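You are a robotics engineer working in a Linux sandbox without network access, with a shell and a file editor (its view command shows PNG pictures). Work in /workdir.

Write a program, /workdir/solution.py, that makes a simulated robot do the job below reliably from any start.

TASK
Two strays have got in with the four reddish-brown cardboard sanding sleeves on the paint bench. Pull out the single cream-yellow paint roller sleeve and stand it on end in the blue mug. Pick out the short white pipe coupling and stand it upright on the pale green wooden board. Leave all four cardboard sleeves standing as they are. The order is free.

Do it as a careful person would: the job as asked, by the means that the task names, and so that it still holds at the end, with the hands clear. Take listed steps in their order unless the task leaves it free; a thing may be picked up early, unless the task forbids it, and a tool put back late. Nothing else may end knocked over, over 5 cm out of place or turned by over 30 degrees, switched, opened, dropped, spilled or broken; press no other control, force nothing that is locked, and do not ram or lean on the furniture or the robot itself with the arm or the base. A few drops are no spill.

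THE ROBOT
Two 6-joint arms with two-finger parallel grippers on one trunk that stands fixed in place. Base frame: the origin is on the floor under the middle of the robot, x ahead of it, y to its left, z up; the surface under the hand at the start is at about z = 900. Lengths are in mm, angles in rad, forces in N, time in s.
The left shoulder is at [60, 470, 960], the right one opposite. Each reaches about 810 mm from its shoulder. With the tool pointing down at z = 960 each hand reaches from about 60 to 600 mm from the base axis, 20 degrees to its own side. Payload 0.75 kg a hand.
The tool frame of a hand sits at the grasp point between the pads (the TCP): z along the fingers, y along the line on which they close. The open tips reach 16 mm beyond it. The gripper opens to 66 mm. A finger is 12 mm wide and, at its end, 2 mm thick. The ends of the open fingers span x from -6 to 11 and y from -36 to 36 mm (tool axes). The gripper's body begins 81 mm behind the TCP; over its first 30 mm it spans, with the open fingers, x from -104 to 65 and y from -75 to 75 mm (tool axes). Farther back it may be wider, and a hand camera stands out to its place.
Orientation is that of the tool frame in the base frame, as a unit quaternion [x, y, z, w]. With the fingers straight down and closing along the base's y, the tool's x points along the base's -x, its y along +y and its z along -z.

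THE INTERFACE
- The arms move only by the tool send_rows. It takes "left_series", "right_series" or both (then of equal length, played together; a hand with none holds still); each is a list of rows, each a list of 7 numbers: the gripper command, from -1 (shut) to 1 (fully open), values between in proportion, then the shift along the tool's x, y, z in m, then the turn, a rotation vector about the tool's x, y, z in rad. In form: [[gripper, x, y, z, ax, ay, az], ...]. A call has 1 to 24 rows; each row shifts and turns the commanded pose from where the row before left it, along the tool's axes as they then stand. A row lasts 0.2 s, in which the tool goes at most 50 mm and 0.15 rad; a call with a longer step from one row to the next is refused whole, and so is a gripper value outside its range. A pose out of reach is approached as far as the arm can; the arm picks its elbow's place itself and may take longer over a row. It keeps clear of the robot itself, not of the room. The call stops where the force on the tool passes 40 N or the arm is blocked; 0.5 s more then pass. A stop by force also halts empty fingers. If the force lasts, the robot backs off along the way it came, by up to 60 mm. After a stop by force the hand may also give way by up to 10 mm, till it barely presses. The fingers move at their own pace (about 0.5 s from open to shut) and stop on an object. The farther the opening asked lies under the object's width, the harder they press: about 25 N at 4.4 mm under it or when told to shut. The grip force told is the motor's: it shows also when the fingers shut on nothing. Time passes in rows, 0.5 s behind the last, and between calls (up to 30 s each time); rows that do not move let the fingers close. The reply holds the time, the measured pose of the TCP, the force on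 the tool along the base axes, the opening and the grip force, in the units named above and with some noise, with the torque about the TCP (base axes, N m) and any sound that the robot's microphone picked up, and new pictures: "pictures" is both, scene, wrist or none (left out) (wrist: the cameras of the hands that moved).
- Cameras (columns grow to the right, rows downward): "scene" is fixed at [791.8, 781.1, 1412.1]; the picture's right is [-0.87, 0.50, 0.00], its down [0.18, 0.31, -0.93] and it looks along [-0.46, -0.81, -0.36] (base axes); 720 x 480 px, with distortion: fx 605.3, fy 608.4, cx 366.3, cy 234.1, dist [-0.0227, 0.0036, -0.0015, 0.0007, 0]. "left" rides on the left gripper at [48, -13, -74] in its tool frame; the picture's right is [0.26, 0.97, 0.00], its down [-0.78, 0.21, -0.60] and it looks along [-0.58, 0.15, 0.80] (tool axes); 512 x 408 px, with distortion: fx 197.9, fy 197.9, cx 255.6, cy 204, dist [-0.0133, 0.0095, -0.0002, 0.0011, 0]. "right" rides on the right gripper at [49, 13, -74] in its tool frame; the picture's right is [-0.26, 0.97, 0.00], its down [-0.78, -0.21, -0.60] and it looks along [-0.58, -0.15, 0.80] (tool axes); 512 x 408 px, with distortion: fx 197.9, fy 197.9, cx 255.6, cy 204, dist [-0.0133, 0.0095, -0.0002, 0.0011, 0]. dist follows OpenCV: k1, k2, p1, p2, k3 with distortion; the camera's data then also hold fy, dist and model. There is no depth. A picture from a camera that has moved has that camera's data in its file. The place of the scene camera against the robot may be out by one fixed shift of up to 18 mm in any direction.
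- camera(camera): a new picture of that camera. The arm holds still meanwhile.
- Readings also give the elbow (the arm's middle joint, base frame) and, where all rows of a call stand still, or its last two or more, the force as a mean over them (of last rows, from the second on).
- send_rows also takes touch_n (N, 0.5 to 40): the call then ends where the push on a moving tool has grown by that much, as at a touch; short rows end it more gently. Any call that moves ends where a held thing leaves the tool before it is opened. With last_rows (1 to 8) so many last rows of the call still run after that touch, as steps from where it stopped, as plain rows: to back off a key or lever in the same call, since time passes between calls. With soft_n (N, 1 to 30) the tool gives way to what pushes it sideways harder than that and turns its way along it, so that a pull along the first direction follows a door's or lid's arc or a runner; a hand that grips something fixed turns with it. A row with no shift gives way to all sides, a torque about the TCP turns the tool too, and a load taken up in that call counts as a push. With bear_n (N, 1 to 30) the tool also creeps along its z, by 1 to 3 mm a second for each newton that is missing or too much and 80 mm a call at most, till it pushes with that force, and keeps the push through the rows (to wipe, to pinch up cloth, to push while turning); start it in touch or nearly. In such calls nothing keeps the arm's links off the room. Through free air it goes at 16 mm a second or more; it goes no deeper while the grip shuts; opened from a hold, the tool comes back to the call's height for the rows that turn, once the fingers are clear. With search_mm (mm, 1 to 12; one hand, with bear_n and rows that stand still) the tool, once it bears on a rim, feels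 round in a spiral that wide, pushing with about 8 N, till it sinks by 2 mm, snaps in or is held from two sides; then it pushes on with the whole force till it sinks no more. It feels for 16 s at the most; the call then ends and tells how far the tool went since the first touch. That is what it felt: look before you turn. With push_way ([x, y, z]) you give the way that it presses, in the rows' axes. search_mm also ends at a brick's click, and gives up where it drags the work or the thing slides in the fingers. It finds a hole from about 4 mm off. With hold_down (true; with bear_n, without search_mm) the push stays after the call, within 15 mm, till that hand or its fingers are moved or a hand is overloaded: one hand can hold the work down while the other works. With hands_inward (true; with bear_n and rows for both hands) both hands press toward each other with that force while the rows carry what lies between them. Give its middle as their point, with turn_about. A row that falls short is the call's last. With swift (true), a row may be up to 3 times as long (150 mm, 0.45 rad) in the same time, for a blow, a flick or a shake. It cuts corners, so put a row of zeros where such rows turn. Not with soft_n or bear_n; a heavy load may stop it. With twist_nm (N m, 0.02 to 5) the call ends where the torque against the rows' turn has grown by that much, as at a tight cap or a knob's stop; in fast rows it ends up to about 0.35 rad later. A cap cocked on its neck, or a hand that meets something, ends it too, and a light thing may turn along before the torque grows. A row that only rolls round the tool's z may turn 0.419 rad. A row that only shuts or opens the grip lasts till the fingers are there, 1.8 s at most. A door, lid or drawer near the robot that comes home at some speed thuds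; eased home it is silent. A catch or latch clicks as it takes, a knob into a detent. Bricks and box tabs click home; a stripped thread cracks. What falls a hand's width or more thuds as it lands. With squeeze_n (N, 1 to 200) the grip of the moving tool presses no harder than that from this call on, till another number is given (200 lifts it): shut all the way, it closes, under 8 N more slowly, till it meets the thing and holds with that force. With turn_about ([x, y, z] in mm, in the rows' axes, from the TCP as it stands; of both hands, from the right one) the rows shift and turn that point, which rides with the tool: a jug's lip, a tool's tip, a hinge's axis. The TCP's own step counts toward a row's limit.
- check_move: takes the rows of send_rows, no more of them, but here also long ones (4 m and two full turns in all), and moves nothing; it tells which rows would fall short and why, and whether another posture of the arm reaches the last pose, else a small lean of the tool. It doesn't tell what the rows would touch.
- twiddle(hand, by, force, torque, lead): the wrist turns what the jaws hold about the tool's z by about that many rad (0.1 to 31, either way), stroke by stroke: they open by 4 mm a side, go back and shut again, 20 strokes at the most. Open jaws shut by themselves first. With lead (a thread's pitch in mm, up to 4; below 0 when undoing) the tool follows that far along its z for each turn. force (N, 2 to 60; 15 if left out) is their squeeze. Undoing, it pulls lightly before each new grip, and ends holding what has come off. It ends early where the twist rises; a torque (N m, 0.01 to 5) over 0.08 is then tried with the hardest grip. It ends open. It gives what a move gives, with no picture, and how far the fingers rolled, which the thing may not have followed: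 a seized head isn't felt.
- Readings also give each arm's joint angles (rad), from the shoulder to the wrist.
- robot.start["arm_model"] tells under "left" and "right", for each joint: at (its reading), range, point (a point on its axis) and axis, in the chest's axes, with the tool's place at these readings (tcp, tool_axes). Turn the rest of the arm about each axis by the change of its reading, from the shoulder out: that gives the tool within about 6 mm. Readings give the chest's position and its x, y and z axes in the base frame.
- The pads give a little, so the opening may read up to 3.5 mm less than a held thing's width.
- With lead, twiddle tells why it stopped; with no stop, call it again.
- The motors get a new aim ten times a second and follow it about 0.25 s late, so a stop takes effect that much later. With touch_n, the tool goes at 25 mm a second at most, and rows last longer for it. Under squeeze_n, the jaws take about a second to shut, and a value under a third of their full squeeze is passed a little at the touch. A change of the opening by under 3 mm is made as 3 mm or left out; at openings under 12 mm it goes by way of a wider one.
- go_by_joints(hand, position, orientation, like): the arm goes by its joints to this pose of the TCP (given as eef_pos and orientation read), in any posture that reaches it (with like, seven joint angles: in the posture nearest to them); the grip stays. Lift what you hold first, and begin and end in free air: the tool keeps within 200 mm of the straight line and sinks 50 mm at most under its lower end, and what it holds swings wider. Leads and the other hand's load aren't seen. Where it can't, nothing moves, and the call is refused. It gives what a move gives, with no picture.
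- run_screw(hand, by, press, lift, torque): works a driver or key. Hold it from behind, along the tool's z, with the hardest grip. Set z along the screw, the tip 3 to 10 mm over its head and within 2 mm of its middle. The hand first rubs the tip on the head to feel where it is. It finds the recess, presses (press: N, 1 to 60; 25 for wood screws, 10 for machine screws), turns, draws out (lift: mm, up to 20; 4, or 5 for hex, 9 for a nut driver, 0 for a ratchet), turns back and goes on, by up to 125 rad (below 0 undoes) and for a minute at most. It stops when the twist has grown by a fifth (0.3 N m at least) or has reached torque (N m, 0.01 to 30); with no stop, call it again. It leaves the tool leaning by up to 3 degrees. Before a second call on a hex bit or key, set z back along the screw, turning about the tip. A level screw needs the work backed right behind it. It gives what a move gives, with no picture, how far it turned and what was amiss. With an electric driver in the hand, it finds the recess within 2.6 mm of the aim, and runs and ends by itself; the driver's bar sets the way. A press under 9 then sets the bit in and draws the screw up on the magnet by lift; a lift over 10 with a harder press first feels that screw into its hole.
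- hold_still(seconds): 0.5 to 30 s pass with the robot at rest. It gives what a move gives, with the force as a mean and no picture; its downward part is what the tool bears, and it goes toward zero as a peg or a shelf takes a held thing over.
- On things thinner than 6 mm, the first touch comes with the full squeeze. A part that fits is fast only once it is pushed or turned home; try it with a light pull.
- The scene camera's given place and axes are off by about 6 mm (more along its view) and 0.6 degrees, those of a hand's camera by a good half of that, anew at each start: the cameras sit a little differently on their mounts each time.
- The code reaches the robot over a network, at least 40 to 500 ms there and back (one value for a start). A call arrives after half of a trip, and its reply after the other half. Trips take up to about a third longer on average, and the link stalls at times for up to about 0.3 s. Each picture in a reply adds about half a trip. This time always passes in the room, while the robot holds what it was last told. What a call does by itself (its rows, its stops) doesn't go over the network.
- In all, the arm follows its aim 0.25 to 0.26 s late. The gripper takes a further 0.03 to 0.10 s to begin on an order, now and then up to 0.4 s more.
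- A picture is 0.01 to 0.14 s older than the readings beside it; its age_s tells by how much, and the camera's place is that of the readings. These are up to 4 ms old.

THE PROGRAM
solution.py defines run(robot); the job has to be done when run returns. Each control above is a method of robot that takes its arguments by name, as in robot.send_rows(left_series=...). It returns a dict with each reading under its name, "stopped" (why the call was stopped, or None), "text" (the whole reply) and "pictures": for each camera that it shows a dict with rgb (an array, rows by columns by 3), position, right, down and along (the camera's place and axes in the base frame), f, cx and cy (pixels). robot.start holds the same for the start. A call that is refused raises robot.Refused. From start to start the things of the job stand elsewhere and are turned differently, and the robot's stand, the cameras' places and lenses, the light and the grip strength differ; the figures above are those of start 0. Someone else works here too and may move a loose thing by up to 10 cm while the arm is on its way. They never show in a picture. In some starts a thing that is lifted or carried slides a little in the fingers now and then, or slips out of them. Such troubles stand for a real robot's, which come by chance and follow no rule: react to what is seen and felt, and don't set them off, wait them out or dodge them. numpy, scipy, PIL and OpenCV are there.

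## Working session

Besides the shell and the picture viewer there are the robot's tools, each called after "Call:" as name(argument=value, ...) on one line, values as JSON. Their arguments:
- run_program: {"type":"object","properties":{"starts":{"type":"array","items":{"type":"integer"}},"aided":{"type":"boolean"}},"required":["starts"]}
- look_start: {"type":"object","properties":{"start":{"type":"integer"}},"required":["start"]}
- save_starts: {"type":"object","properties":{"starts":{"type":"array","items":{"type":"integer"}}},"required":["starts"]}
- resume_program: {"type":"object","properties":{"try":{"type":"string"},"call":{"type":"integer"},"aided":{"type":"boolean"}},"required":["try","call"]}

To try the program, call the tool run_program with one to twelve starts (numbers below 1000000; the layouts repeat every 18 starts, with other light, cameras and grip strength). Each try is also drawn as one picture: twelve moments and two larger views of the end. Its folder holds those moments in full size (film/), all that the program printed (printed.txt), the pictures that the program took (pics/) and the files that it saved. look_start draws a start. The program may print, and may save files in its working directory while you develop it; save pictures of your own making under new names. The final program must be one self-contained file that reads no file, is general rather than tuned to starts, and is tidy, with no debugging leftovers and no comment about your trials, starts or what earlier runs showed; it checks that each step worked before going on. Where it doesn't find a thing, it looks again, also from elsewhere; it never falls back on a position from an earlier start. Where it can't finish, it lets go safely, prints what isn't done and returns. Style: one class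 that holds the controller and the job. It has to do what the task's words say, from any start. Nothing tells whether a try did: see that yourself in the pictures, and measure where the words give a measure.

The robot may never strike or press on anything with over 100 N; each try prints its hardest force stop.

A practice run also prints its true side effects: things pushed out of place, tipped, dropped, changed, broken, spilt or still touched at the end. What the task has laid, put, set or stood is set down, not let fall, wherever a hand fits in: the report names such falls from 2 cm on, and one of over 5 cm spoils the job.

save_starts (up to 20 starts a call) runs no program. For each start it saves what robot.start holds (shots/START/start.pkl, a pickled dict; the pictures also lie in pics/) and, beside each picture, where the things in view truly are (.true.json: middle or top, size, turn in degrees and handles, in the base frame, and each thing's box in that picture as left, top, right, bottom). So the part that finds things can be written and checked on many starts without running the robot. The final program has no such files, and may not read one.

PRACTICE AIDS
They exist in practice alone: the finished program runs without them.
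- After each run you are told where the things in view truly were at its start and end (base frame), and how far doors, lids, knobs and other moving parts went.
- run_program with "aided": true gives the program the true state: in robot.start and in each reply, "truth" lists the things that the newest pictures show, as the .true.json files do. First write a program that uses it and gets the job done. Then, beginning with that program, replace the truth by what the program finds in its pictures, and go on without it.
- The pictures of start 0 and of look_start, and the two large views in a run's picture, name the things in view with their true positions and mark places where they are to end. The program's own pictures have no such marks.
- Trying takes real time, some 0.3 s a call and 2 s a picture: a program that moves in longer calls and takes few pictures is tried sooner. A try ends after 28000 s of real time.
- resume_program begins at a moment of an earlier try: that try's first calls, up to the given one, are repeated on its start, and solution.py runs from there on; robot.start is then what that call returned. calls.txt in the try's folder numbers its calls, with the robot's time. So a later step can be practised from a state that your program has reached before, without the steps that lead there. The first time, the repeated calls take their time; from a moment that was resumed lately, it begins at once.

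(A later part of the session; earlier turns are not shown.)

```bash
cd /workdir && sed -n 800,1176p solution.py
```

```text
            return np.zeros((0, 3))
        centre, axes = self.grip(load)
        return centre + tube_points(load.kind) @ axes.T

    def in_free_air(self, hand):
        p, R, _ = self.tool(hand)
        shape = np.vstack([hand_points(self.arms[hand].width), self.load_points(hand)])
        return self.clearance(p + shape @ R.T, []) > 3

    def travel(self, hand, p, R):
        """Go to a pose: up, across at the lowest level that is clear of everything, and down."""
        arm, tube = self.arms[hand], self.load_points(hand)
        shape = np.vstack([hand_points(arm.width), tube, tube - SLIDE * UP @ R])
        ends = [self.tool(hand)[:2], (p, R)]
        for level in max(ends[0][0][2], p[2]) + np.arange(0, 240, 12):
            tops = [self.within_reach(hand, np.r_[end[:2], level], axes) for end, axes in ends]
            across = [self.joints(hand, top, axes) for top, (_, axes) in zip(tops, ends)]
            path = subdivided(hand, across, 15)
            places, turns = forward(hand, path)[:2]
            error = reading_error(hand, path) @ self.x[arm.errors]
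            points = (places + error[:, :3])[:, None] + shape @ (rot(error[:, 3:]) @ turns).swapaxes(1, 2)
            high = arm.load or points[..., 2].min() > BENCH + 115 or norm(tops[1] - tops[0]) < 60
            if high and self.clearance(points, []).min() > 12:
                break
        start, axes = ends[0]
        if level > start[2] + 10:
            rise = [self.within_reach(hand, np.r_[start[:2], z], axes)
                    for z in np.linspace(start[2], level, int((level - start[2]) / 25) + 2)[1:]]
            self.follow(hand, self.joints(hand, np.array(rise), axes), 14)
            if norm(self.tool(hand)[0] - tops[0]) > 10:
                self.glide(hand, tops[0], axes, within=8)
        self.follow(hand, across[1:], 20 if arm.load else 30)
        self.glide(hand, p, R, within=4)

    def park(self, hand):
        """Take a hand out of the way, with its camera turned to the work."""
        side = SIDES[hand]
        if not self.arms[hand].parked:
            self.travel(hand, np.array([270., 410. * side, 1170.]), leaning(-.7 * side, .1))
            self.arms[hand].parked = True

    def take_turn(self, hand):
        self.park(next(other for other in SIDES if other != hand))

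    def set_fingers(self, hand, opening):
        self.arms[hand].opening = min(opening, OPEN)
        self.send(hand, [self.arms[hand].aim])

    def lose(self, hand, way):
        """Note that the load has fallen, a little way back along the move, and may have toppled."""
        arm = self.arms[hand]
        load, arm.load, arm.opening = arm.load, None, OPEN
        p = self.pose(load)[0] - unit(way) * min(norm(way), 35)
        self.put(load, np.r_[p[:2], BENCH + TUBES[load.kind][2] / 2], np.eye(3))
        load.doubted = load.may_lie = True

    # ------------------------------------------------------------------ planning

    def best_hold(self, hand, grip, poses, ways, ignoring):
        """The best tool pose that holds a tube at one of the poses, each given as centre, axes and cost.

        The tube may spin about its axis. The tool has to be in reach and clear also when shifted by each
        of the ways, given as mm upward and mm back along the fingers.
        """
        spins = about(2, np.arange(SPINS) * 2 * np.pi / SPINS) @ grip[1].T
        index = np.repeat(np.arange(len(poses)), SPINS)
        centres, axes, cost = (np.array(part)[index] for part in zip(*poses))
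        R = axes @ np.tile(spins, (len(poses), 1, 1))
        p = centres - R @ grip[0]
        shifted = [p + up * UP - back * R[..., 2] for up, back in ways]
        cost = cost + np.max([strain(self.joints(hand, place, R)) for place in shifted], 0)
        cost += 10 * R[:, 2, 1] ** 2 + np.where(R[:, 2, 2] > .1, np.inf, 0)
        fine = np.flatnonzero(np.isfinite(cost))
        shape = hand_points(OPEN) @ R[fine].swapaxes(1, 2)
        gap = np.min([self.clearance(place[fine, None] + shape, ignoring) for place in shifted], 0)
        cost[fine] += np.where(gap < 3, np.inf, (np.maximum(22 - gap, 0) / 8) ** 2)
        best = cost.argmin()
        return SimpleNamespace(cost=cost[best], p=p[best], R=R[best], index=index[best])

    def seats(self, load, base):
        """Points on which a load may be stood: on its base or, without one, free ones on the bench."""
        if base is None:
            others = self.known([load])
            front = min([self.pose(thing)[0][0] for thing in others] + [500])
            places = np.mgrid[front:front + 250:25, -250:251:25, BENCH:BENCH + 1].reshape(3, -1).T
            places = places[np.argsort(norm(places - [front + 25, 0, BENCH]))]
            room = self.gaps(places, others)
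            return places[room >= min(room.max(), 70)][:6]
        p, R = self.pose(base)
        if base.kind == 'mug':
            return np.array([[*p[:2], BENCH + MUG_FLOOR]])
        offsets = np.array([[0, 0, 0], [40, 20, 0], [40, -20, 0], [-40, 20, 0], [-40, -20, 0]])
        return p + BOARD_HALF[2] * UP + offsets @ R.T

    def hover(self, base):
        """How far over its seat a load waits before it is lowered."""
        return SLIDE + 13 + (TUBES['mug'][2] - MUG_FLOOR) * (base is self.named['mug'])

    def best_stand(self, hand, load, grip, base):
        """The best tool pose for standing a load, held in this grip, on its base."""
        poses = [(seat + TUBES[load.kind][2] / 2 * UP, np.eye(3), 2 * (k > 0))
                 for k, seat in enumerate(self.seats(load, base))]
        ignoring = [load, base] if base is self.named['mug'] else [load]
        return self.best_hold(hand, grip, poses, [(0, 0), (self.hover(base), 0), (45, 80)], ignoring)

    def plan(self, load, keep):
        """Choose the hand and grip for taking a load to its base, or else to a free place on the way."""
        p, R = self.pose(load)
        upright = R[2, 2] > .9
        poses = [(p, R, 0)] + [(p, R @ FLIP, UPENDING[load.kind])] * (not upright)
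        leans = np.radians(np.r_[0:48:6, 48:79:3] if upright else np.r_[-48:91:6])
        depths = GRIP_DEPTHS[load.kind]
        bases = [self.named[GOES_TO[load.kind]], None]
        for base in bases if upright else reversed(bases):
            best = SimpleNamespace(cost=np.inf)
            for depth, hand, lean in product(depths, SIDES, leans):
                extra = ((lean - .45) / .5) ** 2 + ((depths[0] - depth) / 5) ** 2 - (hand == keep)
                if extra >= best.cost:
                    continue
                axes = leaning(0, lean).T
                grip = PINCH - (TUBES[load.kind][2] / 2 - depth) * axes[:, 2], axes
                ways = [(0, 0), (0, 45), (0, 105), (self.hover(base) / 2, 0)]
                take = self.best_hold(hand, grip, poses, ways, [load])
                take.cost += extra
                if take.cost < best.cost:
                    take.cost += self.best_stand(hand, load, grip, base).cost
                if take.cost < best.cost:
                    best = SimpleNamespace(**vars(take), hand=hand, base=base, offset=take.p - p, lay=None)
            if np.isfinite(best.cost):
                return best
        return None if upright or TUBES[load.kind][2] > OPEN else self.plan_by_ends(load)

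    def plan_by_ends(self, load):
        """Choose the hand for taking a short, lying load by its ends, and a handier place to lay it."""
        (p, R), (radius, opening, _) = self.pose(load), TUBES[load.kind]
        ways = [(0, 0), (0, 45), (0, 105), (self.hover(None) / 2, 0)]
        lying = [(seat + radius * UP, about(2, heading) @ about(1, np.pi / 2), 0)
                 for seat in self.seats(load, None) for heading in np.arange(12) * np.pi / 6]
        plans = []
        for hand, side in product(SIDES, (1, -1)):
            grip = PINCH + [0, 0, opening - 2], about(0, side * np.pi / 2)
            take, lay = (self.best_hold(hand, grip, poses, ways, [load]) for poses in ([(p, R, 0)], lying))
            if np.isfinite(take.cost + lay.cost):
                plans.append(SimpleNamespace(**vars(take), hand=hand, offset=take.p - p, lay=(lay.p, lay.R)))
        return min(plans, key=lambda plan: plan.cost, default=None)

    # ------------------------------------------------------------------ the job

    def search(self, thing):
        """Look for a thing from one place after another, first around where it was last seen."""
        spots = [self.pose(thing)[0]] * 2 if thing.known else []
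        thing.may_lie |= thing.known and thing.kind in GOES_TO
        spots += [np.array([x, y, BENCH]) for x, y in ((480, -150), (480, 200), (400, -380), (400, 400), (680, 0))]
        for count, spot in enumerate(spots):
            hand = 'left' if (spot[1] > 0) != (count == 1) else 'right'
            way = unit((spot - SHOULDER[hand] * [1, .4, 1]) * [1, 1, 0])
            R = leaning(np.arctan2(way[1], way[0]), .15)
            self.take_turn(hand)
            self.travel(hand, self.within_reach(hand, np.r_[(spot - 130 * way)[:2], BENCH + 230], R), R)
            if count == 2:
                thing.known = False
            if self.look(hand, thing, scene=True):
                return
        raise RuntimeError(f'the {thing.kind} is nowhere to be seen')

    def pick(self, load):
        """Take hold of a load, looking at it again and again on the way; return the plan."""
        hand = None
        for _ in range(5):
            plan = self.plan(load, hand)
            if not plan:
                self.search(load)
                plan = self.plan(load, hand)
            if not plan:
                raise RuntimeError(f'the {load.kind} is out of reach or hemmed in')
            hand, planned = plan.hand, self.pose(load)[0]
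            self.take_turn(hand)
            self.travel(hand, self.within_reach(hand, plan.p - 115 * plan.R[:, 2], plan.R), plan.R)
            if not self.look(hand, load, scene=True):
                self.search(load)
            elif norm(self.pose(load)[0] - planned) < 12 and self.close_in(load, plan):
                break
        else:
            raise RuntimeError(f'the fingers could not be brought round the {load.kind}')
        p, R = self.pose(load)
        self.arms[hand].load, self.arms[hand].rest = load, plan.lay or self.tool(hand)[:2]
        self.put(load, p, R @ FLIP if plan.index else R, hand)
        self.set_fingers(hand, 0)
        return plan

    def close_in(self, load, plan):
        """Bring the open fingers round a load in steps; back off if it is no longer seen in its place."""
        hand, R = plan.hand, plan.R
        for back, within in ((62, 3), (32, 1.5), (0, 1.5)):
            before = self.pose(load)[0]
            self.glide(hand, before + plan.offset - back * R[:, 2], R, within)
            seen = self.look(hand, load)
            if (back and not seen) or norm(self.pose(load)[0] - before) > 7:
                self.lift(hand, 0, back=70 - back)
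                return False
        p = self.pose(load)[0] + plan.offset
        if norm(p - self.tool(hand)[0]) > 2:
            self.glide(hand, p, R)
        return True

    def tool_for(self, hand, foot):
        """The tool pose near the present one that holds the load upright with its lower end at foot."""
        load = self.arms[hand].load
        centre, axes = self.grip(load)
        R = self.tool(hand)[1]
        axis = R @ axes[:, 2]
        R = rot(unit(np.cross(axis, UP)) * np.arccos(min(axis[2], 1))) @ R
        return foot + TUBES[load.kind][2] / 2 * UP - R @ centre, R

    def stand(self, hand, base):
        """Carry the load over its base, or over a free place, and lower it there."""
        load = self.arms[hand].load
        wanted = [load, base] if base else [load]
        for _ in range(5):
            stand = self.best_stand(hand, load, self.grip(load), base)
            if not np.isfinite(stand.cost):
                raise RuntimeError(f'the {load.kind} cannot be stood there in this grip')
            self.travel(hand, stand.p + self.hover(base) * UP, stand.R)
            if self.lower(hand, base, stand.index, wanted):
                return
            if base and base.seen < self.looks:
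                before = self.pose(base)[0]
                self.look_past_load(hand, base)
                wanted = [load] if norm(self.pose(base)[0] - before) < 8 else [load, base]
        raise RuntimeError(f'the {load.kind} could not be brought over its place')

    def look_past_load(self, hand, base):
        p, R, _ = self.tool(hand)
        for side in (1, -1):
            aside = p + 15 * UP + 80 * side * R[:, 1] - 60 * np.cross(R[:, 1], UP)
            self.travel(hand, self.within_reach(hand, aside, R), R)
            if self.look(hand, base, scene=True):
                return
        raise RuntimeError(f'the {base.kind} is not to be seen')

    def lower(self, hand, base, index, wanted):
        """Lower the load to its seat in steps, looking before each; give up if the seat has moved or is too far."""
        load, into_mug = self.arms[hand].load, base is self.named['mug']
        seat = self.seats(load, base)[index]
        for step, height in enumerate((self.hover(base), 68 if into_mug else 8, -1.5)):
            seen = self.look(hand, *(wanted if step < 2 else [load]), scene=step == 0)
            now = self.seats(load, base)[index] if base else seat
            if norm(now - seat) > 8 or not (seen or step == 2):
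                return False
            seat = now
            p, R = self.tool_for(hand, seat + height * UP)
            if into_mug:    # there is no room for the fingertips beside the roller
                p[2] = max(p[2], BENCH + TUBES['mug'][2] + 1.5 - (finger_points(OPEN) @ R[2]).min())
            if not allowed(self.joints(hand, p, R), LEEWAY):
                return False
            self.glide(hand, p, R, within=1.5 if into_mug or height > 0 else 5)
        return True

    def put_down(self, hand):
        """Set the load down the way it was taken: in its old place, or in the one planned for laying it."""
        p, R = self.arms[hand].rest
        points = p + self.load_points(hand) @ R.T
        p = p + (self.floor(points[:, :2]) - points[:, 2]).max() * UP
        if norm((p - self.tool(hand)[0])[:2]) > 20:
            self.travel(hand, p + self.hover(None) * UP, R)
        self.glide(hand, p, R, within=5)

    def release(self, hand):
        """Let go of the load that has been set down, draw the hand away and look at what it has left."""
        arm = self.arms[hand]
        load, (p, R) = arm.load, self.pose(arm.load)
        floor = self.floor(p[None, :2])[0]
        in_mug = floor == BENCH + MUG_FLOOR
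        opening = arm.width + 4.5 if in_mug else OPEN
        self.set_fingers(hand, opening)
        for _ in range(3):
            if in_mug and arm.width < opening - .8:     # the fingers have met the mug, and would lift it
                self.set_fingers(hand, 0)
                self.lift(hand, 5, within=2)
                self.set_fingers(hand, opening)
        radius, _, height = TUBES[load.kind]
        arm.load, load.may_lie = None, R[2, 2] < .7
        rise, R = (radius, R) if load.may_lie else (height / 2, np.eye(3))
        self.put(load, np.r_[p[:2], floor + rise], R, within=3)
        self.withdraw(hand)
        self.look(hand, load, self.named[GOES_TO[load.kind]], scene=True)
        if load.seen < self.looks:
            self.search(load)

    def withdraw(self, hand):
        """Draw an empty hand up, open it and draw it back."""
        self.lift(hand, 40, back=5)
        self.arms[hand].opening = OPEN
        self.lift(hand, 5, back=75)

    def in_place(self, load):
        """Whether a load stands upright where the task wants it."""
        base = self.named[GOES_TO[load.kind]]
        if load.hand or load.doubted or not (load.known and base.known):
            return False
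        (p, R), (centre, axes) = self.pose(load), self.pose(base)
        if base.kind == 'mug':
            return abs(R[2, 2]) > .97 and norm((p - centre)[:2]) < 14 and p[2] < centre[2] + 18
        return abs(R[2, 2]) > .99 and np.all(abs((p - centre) @ axes)[:2] < BOARD_HALF[:2] - 26)

    def transfer(self, load):
        """Take a load to its base, or as far as one grip allows."""
        for thing in (load, self.named[GOES_TO[load.kind]]):
            if not thing.known or thing.doubted:
                self.search(thing)
        if self.in_place(load):
            return
        plan = self.pick(load)
        hand, depth = plan.hand, self.grip_depth(load)
        self.lift(hand, 25)
        self.look(hand, load)
        if plan.lay or self.grip_depth(load) < depth / 2:     # what has slid so far is better taken anew
            self.put_down(hand)
        else:
            self.stand(hand, plan.base)
        self.release(hand)

    def recover(self):
        """After a trouble: set down what is held, clear the hands and look at the bench."""
        for hand, arm in self.arms.items():
            if arm.load and not self.succeeds(self.stand, hand, None) and arm.load:
                self.succeeds(self.put_down, hand)
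            if arm.load:
                self.release(hand)
            elif not arm.parked:
                if self.tool(hand)[0][2] < BENCH + 170:
                    self.withdraw(hand)
                self.set_fingers(hand, OPEN)
                self.look(hand, *(thing for thing in self.things if thing.doubted), scene=True)

    def check(self, loads):
        """With the hands out of the way, see once more that the loads are in their places."""
        for hand in SIDES:
            self.park(hand)
        self.look('right', *loads, scene=True)
        for load in [load for load in loads if load.seen < self.looks]:
            self.search(load)
        for hand in SIDES:
            self.park(hand)

    def succeeds(self, step, *arguments):
        try:
            step(*arguments)
        except (RuntimeError, self.robot.Refused) as trouble:
            print(f'Trouble: {trouble}.')
            return False
        return True

    def attempt(self, step, *arguments):
        if not self.succeeds(step, *arguments) and not self.succeeds(self.recover):
            self.succeeds(self.recover)

    def run(self):
        self.first_look()
        loads = [self.named[kind] for kind in GOES_TO]
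        for _ in range(3):
            for load in loads:
                for _ in range(3):
                    if not self.in_place(load):
                        self.attempt(self.transfer, load)
                    if not (load.known and self.named[GOES_TO[load.kind]].known):
                        break
            self.attempt(self.check, [load for load in loads if self.in_place(load)])
            if all(self.in_place(load) for load in loads):
                return
        for load in loads:
            if not self.in_place(load):
                print(f'Not done: the {load.kind} does not stand upright at the {GOES_TO[load.kind]}.')


def run(robot):
    Job(robot).run()
```

```bash
cd /workdir && ls
```

```text
an1.py
an2.py
an3.py
an4.py
an5.py
an6.py
an7.py
an8.py
au.py
build.sh
clutter.py
cm.py
devtail.py
err.pkl
finger.pkl
hook_lean.py
hook_resume.py
hook_shift.py
hook_topple.py
jt.py
kin.py
lib.py
main.py
main_008.py
main_012.py
main_015.py
main_016.py
main_019.py
main_final020.py
mv.py
pic.py
pics
replay.py
res.py
rp.py
runs
sh.py
shots
sl.py
sm.py
solution.py
st.pkl
st.py
start0
stl.py
t1.py
t10.py
t11.py
t2.py
t3.py
t4.py
t5.py
t6.py
t7.py
t8.py
t9.py
tab.py
txt.py
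```

Call:
run_program(starts=[2000,2001,2002,2003,2004,2005,2006,2007,2008,2009], aided=false)

```text
start 2000: the program ran to its end; ended at 118 s after 68 calls; force stops 0; side effects: none; picture: runs/024_start2000/film.png
truly, at the start (base frame, mm): small roller sleeve middle [417.0, -17.0, 950.0], turned -76.0 degrees; mug middle [424.0, -143.0, 947.0], turned 152.0 degrees; drain coupling middle [571.0, 70.0, 922.0], turned 168.0 degrees; old painted drawer front middle [401.0, 288.0, 909.0], turned 100.0 degrees; sanding sleeve middle [583.0, -64.0, 950.0], turned -97.0 degrees; sanding sleeve middle [652.0, 50.0, 950.0], turned 180.0 degrees; sanding sleeve middle [741.0, 10.0, 950.0], turned -118.0 degrees; sanding sleeve middle [691.0, 193.0, 950.0], turned -112.0 degrees; sanding pad middle [398.0, -420.0, 914.0], turned -80.0 degrees
truly, at the end (base frame, mm): small roller sleeve middle [440.0, -152.0, 957.0], turned -90.0 degrees; mug middle [424.0, -143.0, 947.0], turned 152.0 degrees; drain coupling middle [403.0, 289.0, 940.0], turned 175.0 degrees; old painted drawer front middle [401.0, 288.0, 909.0], turned 100.0 degrees; sanding sleeve middle [583.0, -64.0, 950.0], turned -97.0 degrees; sanding sleeve middle [652.0, 50.0, 950.0], turned 180.0 degrees; sanding sleeve middle [741.0, 10.0, 950.0], turned -118.0 degrees; sanding sleeve middle [691.0, 193.0, 950.0], turned -112.0 degrees; sanding pad middle [398.0, -420.0, 914.0], turned -80.0 degrees; primed drawer front middle [460.0, 600.0, 909.0], turned -88.0 degrees; paint brush middle [621.0, 395.0, 908.0], turned 88.0 degrees
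truly, parts that move: finishing drawer slides from 0 (shut) to 340 (open) mm: 0 at the start, 0 to 0 on the way, 0 at the end; water spray bottle trigger turns from 0 (shut) to 20 (open) degrees: -0 at the start, -0 to -0 on the way, -0 at the end; masking drawer slides from 0 (shut) to 340 (open) mm: 0 at the start, 0 to 0 on the way, 0 at the end

start 2001: the program ran to its end; ended at 127 s after 73 calls; force stops 0; side effects: none; picture: runs/024_start2001/film.png
truly, at the start (base frame, mm): small roller sleeve middle [551.0, -110.0, 950.0], turned -32.0 degrees; mug middle [633.0, -266.0, 947.0], turned -120.0 degrees; drain coupling middle [640.0, 22.0, 922.0], turned 58.0 degrees; old painted drawer front middle [493.0, 237.0, 909.0], turned 34.0 degrees; sanding sleeve middle [706.0, -107.0, 950.0], turned 12.0 degrees; sanding sleeve middle [731.0, -23.0, 950.0], turned 91.0 degrees; sanding sleeve middle [816.0, -60.0, 950.0], turned 180.0 degrees; sanding sleeve middle [780.0, 169.0, 950.0], turned -19.0 degrees
truly, at the end (base frame, mm): small roller sleeve middle [641.0, -250.0, 957.0], turned -46.0 degrees; mug middle [633.0, -266.0, 947.0], turned -119.0 degrees; drain coupling middle [493.0, 237.0, 940.0], turned 136.0 degrees; old painted drawer front middle [493.0, 237.0, 909.0], turned 33.0 degrees; sanding sleeve middle [706.0, -107.0, 950.0], turned 12.0 degrees; sanding sleeve middle [731.0, -23.0, 950.0], turned 91.0 degrees; sanding sleeve middle [816.0, -60.0, 950.0], turned 180.0 degrees; sanding sleeve middle [780.0, 169.0, 950.0], turned -19.0 degrees; sanding pad middle [448.0, -470.0, 914.0], turned -80.0 degrees; primed drawer front middle [544.0, 550.0, 909.0], turned -88.0 degrees
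truly, parts that move: finishing drawer slides from 0 (shut) to 340 (open) mm: 0 at the start, 0 to 0 on the way, 0 at the end; heat gun trigger slides from 0 (shut) to 8 (open) mm: -0 at the start, -0 to -0 on the way, -0 at the end; water spray bottle trigger turns from 0 (shut) to 20 (open) degrees: -0 at the start, -0 to -0 on the way, -0 at the end; masking drawer slides from 0 (shut) to 340 (open) mm: 0 at the start, 0 to 0 on the way, 0 at the end

start 2002: the program ran to its end; ended at 162 s after 106 calls; force stops 0; side effects: none; picture: runs/024_start2002/film.png
truly, at the start (base frame, mm): small roller sleeve middle [447.0, -125.0, 950.0], turned 142.0 degrees; mug middle [395.0, -248.0, 947.0], turned -91.0 degrees; drain coupling middle [439.0, 94.0, 922.0], turned 86.0 degrees; old painted drawer front middle [380.0, 239.0, 909.0], turned -170.0 degrees; sanding sleeve middle [564.0, -166.0, 950.0], turned -169.0 degrees; sanding sleeve middle [623.0, 13.0, 950.0], turned -23.0 degrees; sanding sleeve middle [719.0, -61.0, 950.0], turned 26.0 degrees; sanding sleeve middle [671.0, 108.0, 950.0], turned -38.0 degrees; primed drawer front middle [398.0, 505.0, 909.0], turned -88.0 degrees; paint brush middle [559.0, 300.0, 908.0], turned 88.0 degrees; open paint can middle [638.0, 485.0, 937.0], turned -90.0 degrees
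truly, at the end (base frame, mm): small roller sleeve middle [394.0, -229.0, 957.0], turned 133.0 degrees; mug middle [395.0, -248.0, 947.0], turned -91.0 degrees; drain coupling middle [383.0, 238.0, 940.0], turned 97.0 degrees; old painted drawer front middle [380.0, 239.0, 909.0], turned -170.0 degrees; sanding sleeve middle [564.0, -166.0, 950.0], turned -169.0 degrees; sanding sleeve middle [623.0, 13.0, 950.0], turned -23.0 degrees; sanding sleeve middle [719.0, -61.0, 950.0], turned 26.0 degrees; sanding sleeve middle [671.0, 108.0, 950.0], turned -38.0 degrees; sanding pad middle [398.0, -470.0, 914.0], turned -80.0 degrees; primed drawer front middle [398.0, 505.0, 909.0], turned -88.0 degrees; paint brush middle [559.0, 300.0, 908.0], turned 88.0 degrees; open paint can middle [638.0, 485.0, 937.0], turned -90.0 degrees
truly, parts that move: finishing drawer slides from 0 (shut) to 340 (open) mm: 0 at the start, 0 to 0 on the way, 0 at the end; masking drawer slides from 0 (shut) to 340 (open) mm: 0 at the start, 0 to 0 on the way, 0 at the end
Trouble: the coupling is not in the fingers.

start 2003: the program ran to its end; ended at 110 s after 67 calls; force stops 0; side effects: none; picture: runs/024_start2003/film.png
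truly, at the start (base frame, mm): small roller sleeve middle [442.0, -74.0, 950.0], turned -68.0 degrees; mug middle [412.0, -210.0, 947.0], turned -103.0 degrees; drain coupling middle [395.0, 28.0, 922.0], turned -169.0 degrees; old painted drawer front middle [393.0, 280.0, 909.0], turned -2.0 degrees; sanding sleeve middle [561.0, -57.0, 950.0], turned 110.0 degrees; sanding sleeve middle [561.0, 41.0, 950.0], turned 45.0 degrees; sanding sleeve middle [661.0, -22.0, 950.0], turned 177.0 degrees; sanding sleeve middle [683.0, 157.0, 950.0], turned 126.0 degrees; sanding pad middle [398.0, -420.0, 914.0], turned -80.0 degrees; paint brush middle [559.0, 354.0, 908.0], turned 88.0 degrees
truly, at the end (base frame, mm): small roller sleeve middle [415.0, -192.0, 957.0], turned -93.0 degrees; mug middle [412.0, -210.0, 947.0], turned -103.0 degrees; drain coupling middle [395.0, 281.0, 940.0], turned -147.0 degrees; old painted drawer front middle [393.0, 280.0, 909.0], turned -2.0 degrees; sanding sleeve middle [561.0, -57.0, 950.0], turned 110.0 degrees; sanding sleeve middle [561.0, 41.0, 950.0], turned 45.0 degrees; sanding sleeve middle [661.0, -22.0, 950.0], turned 177.0 degrees; sanding sleeve middle [683.0, 157.0, 950.0], turned 126.0 degrees; sanding pad middle [398.0, -420.0, 914.0], turned -80.0 degrees; primed drawer front middle [398.0, 559.0, 909.0], turned -88.0 degrees; paint brush middle [559.0, 354.0, 908.0], turned 88.0 degrees
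truly, parts that move: finishing drawer slides from 0 (shut) to 340 (open) mm: 0 at the start, 0 to 0 on the way, 0 at the end; masking drawer slides from 0 (shut) to 340 (open) mm: 0 at the start, 0 to 0 on the way, 0 at the end

start 2004: the program ran to its end; ended at 122 s after 81 calls; force stops 0; side effects: none; picture: runs/024_start2004/film.png
truly, at the start (base frame, mm): small roller sleeve middle [449.0, -130.0, 950.0], turned -172.0 degrees; mug middle [418.0, -276.0, 947.0], turned -139.0 degrees; drain coupling middle [420.0, 77.0, 922.0], turned -49.0 degrees; old painted drawer front middle [439.0, 230.0, 909.0], turned -1.0 degrees; sanding sleeve middle [633.0, -132.0, 950.0], turned 64.0 degrees; sanding sleeve middle [640.0, -47.0, 950.0], turned 180.0 degrees; sanding sleeve middle [720.0, -107.0, 950.0], turned 180.0 degrees; sanding sleeve middle [744.0, 94.0, 950.0], turned 174.0 degrees; primed drawer front middle [448.0, 503.0, 909.0], turned -88.0 degrees
truly, at the end (base frame, mm): small roller sleeve middle [431.0, -266.0, 957.0], turned 172.0 degrees; mug middle [418.0, -276.0, 947.0], turned -139.0 degrees; drain coupling middle [442.0, 230.0, 940.0], turned -25.0 degrees; old painted drawer front middle [439.0, 230.0, 909.0], turned -1.0 degrees; sanding sleeve middle [633.0, -132.0, 950.0], turned 64.0 degrees; sanding sleeve middle [640.0, -47.0, 950.0], turned 180.0 degrees; sanding sleeve middle [720.0, -107.0, 950.0], turned 180.0 degrees; sanding sleeve middle [744.0, 94.0, 950.0], turned 174.0 degrees; sanding pad middle [448.0, -470.0, 914.0], turned -80.0 degrees; primed drawer front middle [448.0, 503.0, 909.0], turned -88.0 degrees; paint brush middle [609.0, 298.0, 908.0], turned 88.0 degrees
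truly, parts that move: finishing drawer slides from 0 (shut) to 340 (open) mm: 0 at the start, 0 to 0 on the way, 0 at the end; masking drawer slides from 0 (shut) to 340 (open) mm: 0 at the start, 0 to 0 on the way, 0 at the end

start 2005: the program ran to its end; ended at 141 s after 75 calls; force stops 1, the hardest at 40 N; side effects: none; picture: runs/024_start2005/film.png
truly, at the start (base frame, mm): small roller sleeve middle [631.0, -145.0, 950.0], turned 27.0 degrees; mug middle [560.0, -354.0, 947.0], turned -70.0 degrees; drain coupling middle [667.0, 49.0, 922.0], turned 121.0 degrees; old painted drawer front middle [529.0, 218.0, 909.0], turned 174.0 degrees; sanding sleeve middle [732.0, -138.0, 950.0], turned -13.0 degrees; sanding sleeve middle [717.0, -43.0, 950.0], turned -134.0 degrees; sanding sleeve middle [870.0, -75.0, 950.0], turned -119.0 degrees; sanding sleeve middle [768.0, 93.0, 950.0], turned 13.0 degrees; primed drawer front middle [556.0, 500.0, 909.0], turned -88.0 degrees; grout sponge middle [478.0, 780.0, 916.0]
truly, at the end (base frame, mm): small roller sleeve middle [554.0, -336.0, 957.0], turned 12.0 degrees; mug middle [560.0, -354.0, 947.0], turned -70.0 degrees; drain coupling middle [530.0, 218.0, 940.0], turned 150.0 degrees; old painted drawer front middle [529.0, 218.0, 909.0], turned 174.0 degrees; sanding sleeve middle [732.0, -138.0, 950.0], turned -13.0 degrees; sanding sleeve middle [717.0, -43.0, 950.0], turned -134.0 degrees; sanding sleeve middle [870.0, -75.0, 950.0], turned -119.0 degrees; sanding sleeve middle [768.0, 93.0, 950.0], turned 13.0 degrees; sanding pad middle [498.0, -520.0, 914.0], turned -80.0 degrees; primed drawer front middle [556.0, 500.0, 909.0], turned -88.0 degrees
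truly, parts that move: finishing drawer slides from 0 (shut) to 340 (open) mm: 0 at the start, 0 to 0 on the way, 0 at the end; water spray bottle trigger turns from 0 (shut) to 20 (open) degrees: -0 at the start, -0 to -0 on the way, -0 at the end; masking drawer slides from 0 (shut) to 340 (open) mm: 0 at the start, 0 to 0 on the way, 0 at the end

start 2006: the program ran to its end; ended at 132 s after 87 calls; force stops 0; side effects: none; picture: runs/024_start2006/film.png
truly, at the start (base frame, mm): small roller sleeve middle [409.0, -13.0, 950.0], turned 169.0 degrees; mug middle [490.0, -144.0, 947.0], turned 179.0 degrees; drain coupling middle [522.0, 82.0, 922.0], turned -144.0 degrees; old painted drawer front middle [423.0, 255.0, 909.0], turned 10.0 degrees; sanding sleeve middle [639.0, -31.0, 950.0], turned -92.0 degrees; sanding sleeve middle [650.0, 50.0, 950.0], turned 180.0 degrees; sanding sleeve middle [744.0, 16.0, 950.0], turned 80.0 degrees; sanding sleeve middle [680.0, 215.0, 950.0], turned -69.0 degrees; sanding pad middle [398.0, -420.0, 914.0], turned -80.0 degrees
truly, at the end (base frame, mm): small roller sleeve middle [507.0, -146.0, 957.0], turned 173.0 degrees; mug middle [490.0, -144.0, 947.0], turned 179.0 degrees; drain coupling middle [425.0, 256.0, 940.0], turned -137.0 degrees; old painted drawer front middle [423.0, 255.0, 909.0], turned 10.0 degrees; sanding sleeve middle [639.0, -31.0, 950.0], turned -92.0 degrees; sanding sleeve middle [650.0, 50.0, 950.0], turned 180.0 degrees; sanding sleeve middle [744.0, 16.0, 950.0], turned 80.0 degrees; sanding sleeve middle [680.0, 215.0, 950.0], turned -69.0 degrees; sanding pad middle [398.0, -420.0, 914.0], turned -80.0 degrees; primed drawer front middle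 [458.0, 600.0, 909.0], turned -88.0 degrees; paint brush middle [619.0, 395.0, 908.0], turned 88.0 degrees
truly, parts that move: finishing drawer slides from 0 (shut) to 340 (open) mm: 0 at the start, 0 to 0 on the way, 0 at the end; water spray bottle trigger turns from 0 (shut) to 20 (open) degrees: -0 at the start, -0 to -0 on the way, -0 at the end; masking drawer slides from 0 (shut) to 340 (open) mm: 0 at the start, 0 to 0 on the way, 0 at the end

start 2007: the program ran to its end; ended at 121 s after 78 calls; force stops 0; side effects: none; picture: runs/024_start2007/film.png
truly, at the start (base frame, mm): small roller sleeve middle [537.0, -91.0, 950.0], turned 148.0 degrees; mug middle [541.0, -191.0, 947.0], turned -171.0 degrees; drain coupling middle [519.0, 68.0, 922.0], turned 16.0 degrees; old painted drawer front middle [510.0, 255.0, 909.0], turned 180.0 degrees; sanding sleeve middle [655.0, -91.0, 950.0], turned 4.0 degrees; sanding sleeve middle [657.0, -10.0, 950.0], turned -176.0 degrees; sanding sleeve middle [770.0, -65.0, 950.0], turned 180.0 degrees; sanding sleeve middle [845.0, 43.0, 950.0], turned 4.0 degrees; primed drawer front middle [498.0, 545.0, 909.0], turned -88.0 degrees
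truly, at the end (base frame, mm): small roller sleeve middle [559.0, -188.0, 957.0], turned 127.0 degrees; mug middle [541.0, -191.0, 947.0], turned -171.0 degrees; drain coupling middle [512.0, 257.0, 940.0], turned 46.0 degrees; old painted drawer front middle [510.0, 255.0, 909.0], turned 180.0 degrees; sanding sleeve middle [655.0, -91.0, 950.0], turned 4.0 degrees; sanding sleeve middle [657.0, -10.0, 950.0], turned -176.0 degrees; sanding sleeve middle [770.0, -65.0, 950.0], turned 180.0 degrees; sanding sleeve middle [845.0, 43.0, 950.0], turned 4.0 degrees; sanding pad middle [498.0, -420.0, 914.0], turned -80.0 degrees; primed drawer front middle [498.0, 545.0, 909.0], turned -88.0 degrees
truly, parts that move: finishing drawer slides from 0 (shut) to 340 (open) mm: 0 at the start, 0 to 0 on the way, 0 at the end

start 2008: the program ran to its end; ended at 156 s after 102 calls; force stops 0; side effects: none; picture: runs/024_start2008/film.png
truly, at the start (base frame, mm): small roller sleeve middle [455.0, 22.0, 950.0], turned 10.0 degrees; mug middle [448.0, -110.0, 947.0], turned -149.0 degrees; drain coupling middle [474.0, 115.0, 922.0], turned 12.0 degrees; old painted drawer front middle [434.0, 354.0, 909.0], turned 178.0 degrees; sanding sleeve middle [625.0, -11.0, 950.0], turned -130.0 degrees; sanding sleeve middle [640.0, 81.0, 950.0], turned 180.0 degrees; sanding sleeve middle [720.0, 21.0, 950.0], turned 180.0 degrees; sanding sleeve middle [811.0, 136.0, 950.0], turned -57.0 degrees; sanding pad middle [448.0, -420.0, 914.0], turned -80.0 degrees
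truly, at the end (base frame, mm): small roller sleeve middle [463.0, -99.0, 957.0], turned 0.0 degrees; mug middle [448.0, -110.0, 947.0], turned -149.0 degrees; drain coupling middle [436.0, 354.0, 940.0], turned -21.0 degrees; old painted drawer front middle [434.0, 354.0, 909.0], turned 178.0 degrees; sanding sleeve middle [625.0, -11.0, 950.0], turned -130.0 degrees; sanding sleeve middle [640.0, 81.0, 950.0], turned 180.0 degrees; sanding sleeve middle [720.0, 21.0, 950.0], turned 180.0 degrees; sanding sleeve middle [811.0, 136.0, 950.0], turned -57.0 degrees; sanding pad middle [448.0, -420.0, 914.0], turned -80.0 degrees; primed drawer front middle [448.0, 631.0, 909.0], turned -88.0 degrees; paint brush middle [609.0, 426.0, 908.0], turned 88.0 degrees
truly, parts that move: finishing drawer slides from 0 (shut) to 340 (open) mm: 0 at the start, 0 to 0 on the way, 0 at the end; masking drawer slides from 0 (shut) to 340 (open) mm: 0 at the start, 0 to 0 on the way, 0 at the end
Trouble: the coupling is not in the fingers.

start 2009: the program ran to its end; ended at 158 s after 85 calls; force stops 0; side effects: none; picture: runs/024_start2009/film.png
truly, at the start (base frame, mm): small roller sleeve middle [452.0, -85.0, 950.0], turned 42.0 degrees; mug middle [476.0, -291.0, 947.0], turned -61.0 degrees; drain coupling middle [453.0, 67.0, 922.0], turned -106.0 degrees; old painted drawer front middle [474.0, 260.0, 909.0], turned 180.0 degrees; sanding sleeve middle [608.0, -141.0, 950.0], turned -139.0 degrees; sanding sleeve middle [616.0, -4.0, 950.0], turned 34.0 degrees; sanding sleeve middle [737.0, -45.0, 950.0], turned 136.0 degrees; sanding sleeve middle [702.0, 177.0, 950.0], turned -179.0 degrees; primed drawer front middle [462.0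, 550.0, 909.0], turned -88.0 degrees; paint brush middle [623.0, 345.0, 908.0], turned 88.0 degrees
truly, at the end (base frame, mm): small roller sleeve middle [468.0, -275.0, 957.0], turned -19.0 degrees; mug middle [476.0, -291.0, 947.0], turned -61.0 degrees; drain coupling middle [476.0, 261.0, 940.0], turned -83.0 degrees; old painted drawer front middle [474.0, 260.0, 909.0], turned 180.0 degrees; sanding sleeve middle [608.0, -141.0, 950.0], turned -139.0 degrees; sanding sleeve middle [616.0, -4.0, 950.0], turned 34.0 degrees; sanding sleeve middle [737.0, -45.0, 950.0], turned 136.0 degrees; sanding sleeve middle [702.0, 177.0, 950.0], turned -179.0 degrees; primed drawer front middle [462.0, 550.0, 909.0], turned -88.0 degrees; sanding pad middle [498.0, -470.0, 914.0], turned -80.0 degrees; paint brush middle [623.0, 345.0, 908.0], turned 88.0 degrees
truly, parts that move: finishing drawer slides from 0 (shut) to 340 (open) mm: 0 at the start, 0 to 0 on the way, 0 at the end; masking drawer slides from 0 (shut) to 340 (open) mm: 0 at the start, 0 to 0 on the way, 0 at the end
```

```bash
cd /workdir && python3 - <<'E'
import numpy as np
D={2000:((440,-152,957),(424,-143,152),(403,289,940),(401,288)),
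2001:((641,-250,957),(633,-266,-119),(493,237,940),(493,237)),
2002:((394,-229,957),(395,-248,-91),(383,238,940),(380,239)),
2003:((415,-192,957),(412,-210,-103),(395,281,940),(393,280)),
2004:((431,-266,957),(418,-276,-139),(442,230,940),(439,230)),
2005:((554,-336,957),(560,-354,-70),(530,218,940),(529,218)),
2006:((507,-146,957),(490,-144,179),(425,256,940),(423,255)),
2007:((559,-188,957),(541,-191,-171),(512,257,940),(510,255)),
2008:((463,-99,957),(448,-110,-149),(436,354,940),(434,354)),
2009:((468,-275,957),(476,-291,-61),(476,261,940),(474,260))}
for s,(r,m,c,b) in D.items():
    a=np.radians(m[2]); ax=np.array(m[:2])-19*np.array([np.cos(a),np.sin(a)])
    print(s,'roller off mug axis %.1f'%np.hypot(*(np.array(r[:2])-ax)),'foot z',r[2]-50,'| coupling off board middle %.1f'%np.hypot(*(np.array(c[:2])-b)),'foot z',c[2]-22)
E
for s in 2002 2005 2008; do echo == $s; ls runs/024_start$s runs/024_start$s/film | head -30; grep -n -i "stop\|left the\|thud" runs/024_start$s/calls.txt | cut -c1-220 | head; done; cat txt.py | head -30
```

```text
2000 roller off mug axis 0.8 foot z 907 | coupling off board middle 2.2 foot z 918
2001 roller off mug axis 1.4 foot z 907 | coupling off board middle 0.0 foot z 918
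2002 roller off mug axis 1.3 foot z 907 | coupling off board middle 3.2 foot z 918
2003 roller off mug axis 1.4 foot z 907 | coupling off board middle 2.2 foot z 918
2004 roller off mug axis 2.8 foot z 907 | coupling off board middle 3.0 foot z 918
2005 roller off mug axis 0.5 foot z 907 | coupling off board middle 1.0 foot z 918
2006 roller off mug axis 2.6 foot z 907 | coupling off board middle 2.2 foot z 918
2007 roller off mug axis 0.8 foot z 907 | coupling off board middle 2.8 foot z 918
2008 roller off mug axis 1.8 foot z 907 | coupling off board middle 2.0 foot z 918
2009 roller off mug axis 1.4 foot z 907 | coupling off board middle 2.2 foot z 918
== 2002
runs/024_start2002:
calls.txt
film
film.png
pics
printed.txt
solution.py

runs/024_start2002/film:
00_0s.png
01_16s.png
02_28s.png
03_43s.png
04_60s.png
05_73s.png
06_84s.png
07_99s.png
08_115s.png
09_133s.png
10_148s.png
11_162s.png
== 2005
runs/024_start2005:
calls.txt
film
film.png
pics
printed.txt
solution.py

runs/024_start2005/film:
00_0s.png
01_12s.png
02_27s.png
03_38s.png
04_52s.png
05_63s.png
06_79s.png
07_89s.png
08_109s.png
09_121s.png
10_138s.png
11_141s.png
== 2008
runs/024_start2008:
calls.txt
film
film.png
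pics
printed.txt
solution.py

runs/024_start2008/film:
00_0s.png
01_19s.png
02_37s.png
03_46s.png
04_57s.png
05_73s.png
06_87s.png
07_100s.png
08_116s.png
09_129s.png
10_146s.png
11_156s.png
import pickle,sys,numpy as np
L=pickle.load(open(f'runs/{sys.argv[1]}/log.pkl','rb'))
for i in range(int(sys.argv[2]),int(sys.argv[3])+1):
    n,k,o=L[i];h='left' if 'left_series' in k else 'right'
    print(i,n,len(k.get(h+'_series',[])),o.get('time_s'),o.get(h+'_eef_pos'),o.get(h+'_width'),o.get(h+'_finger_force'),o.get('stopped'),[l for l in o['text'].splitlines() if not l.startswith(('left','right','time','chest','picture','truth'))][:4] if len(sys.argv)>4 else '',[(t['name'][:5],t['centre']) for t in o.get('truth',[]) if t['name'] in('drain coupling','small roller sleeve')])
```

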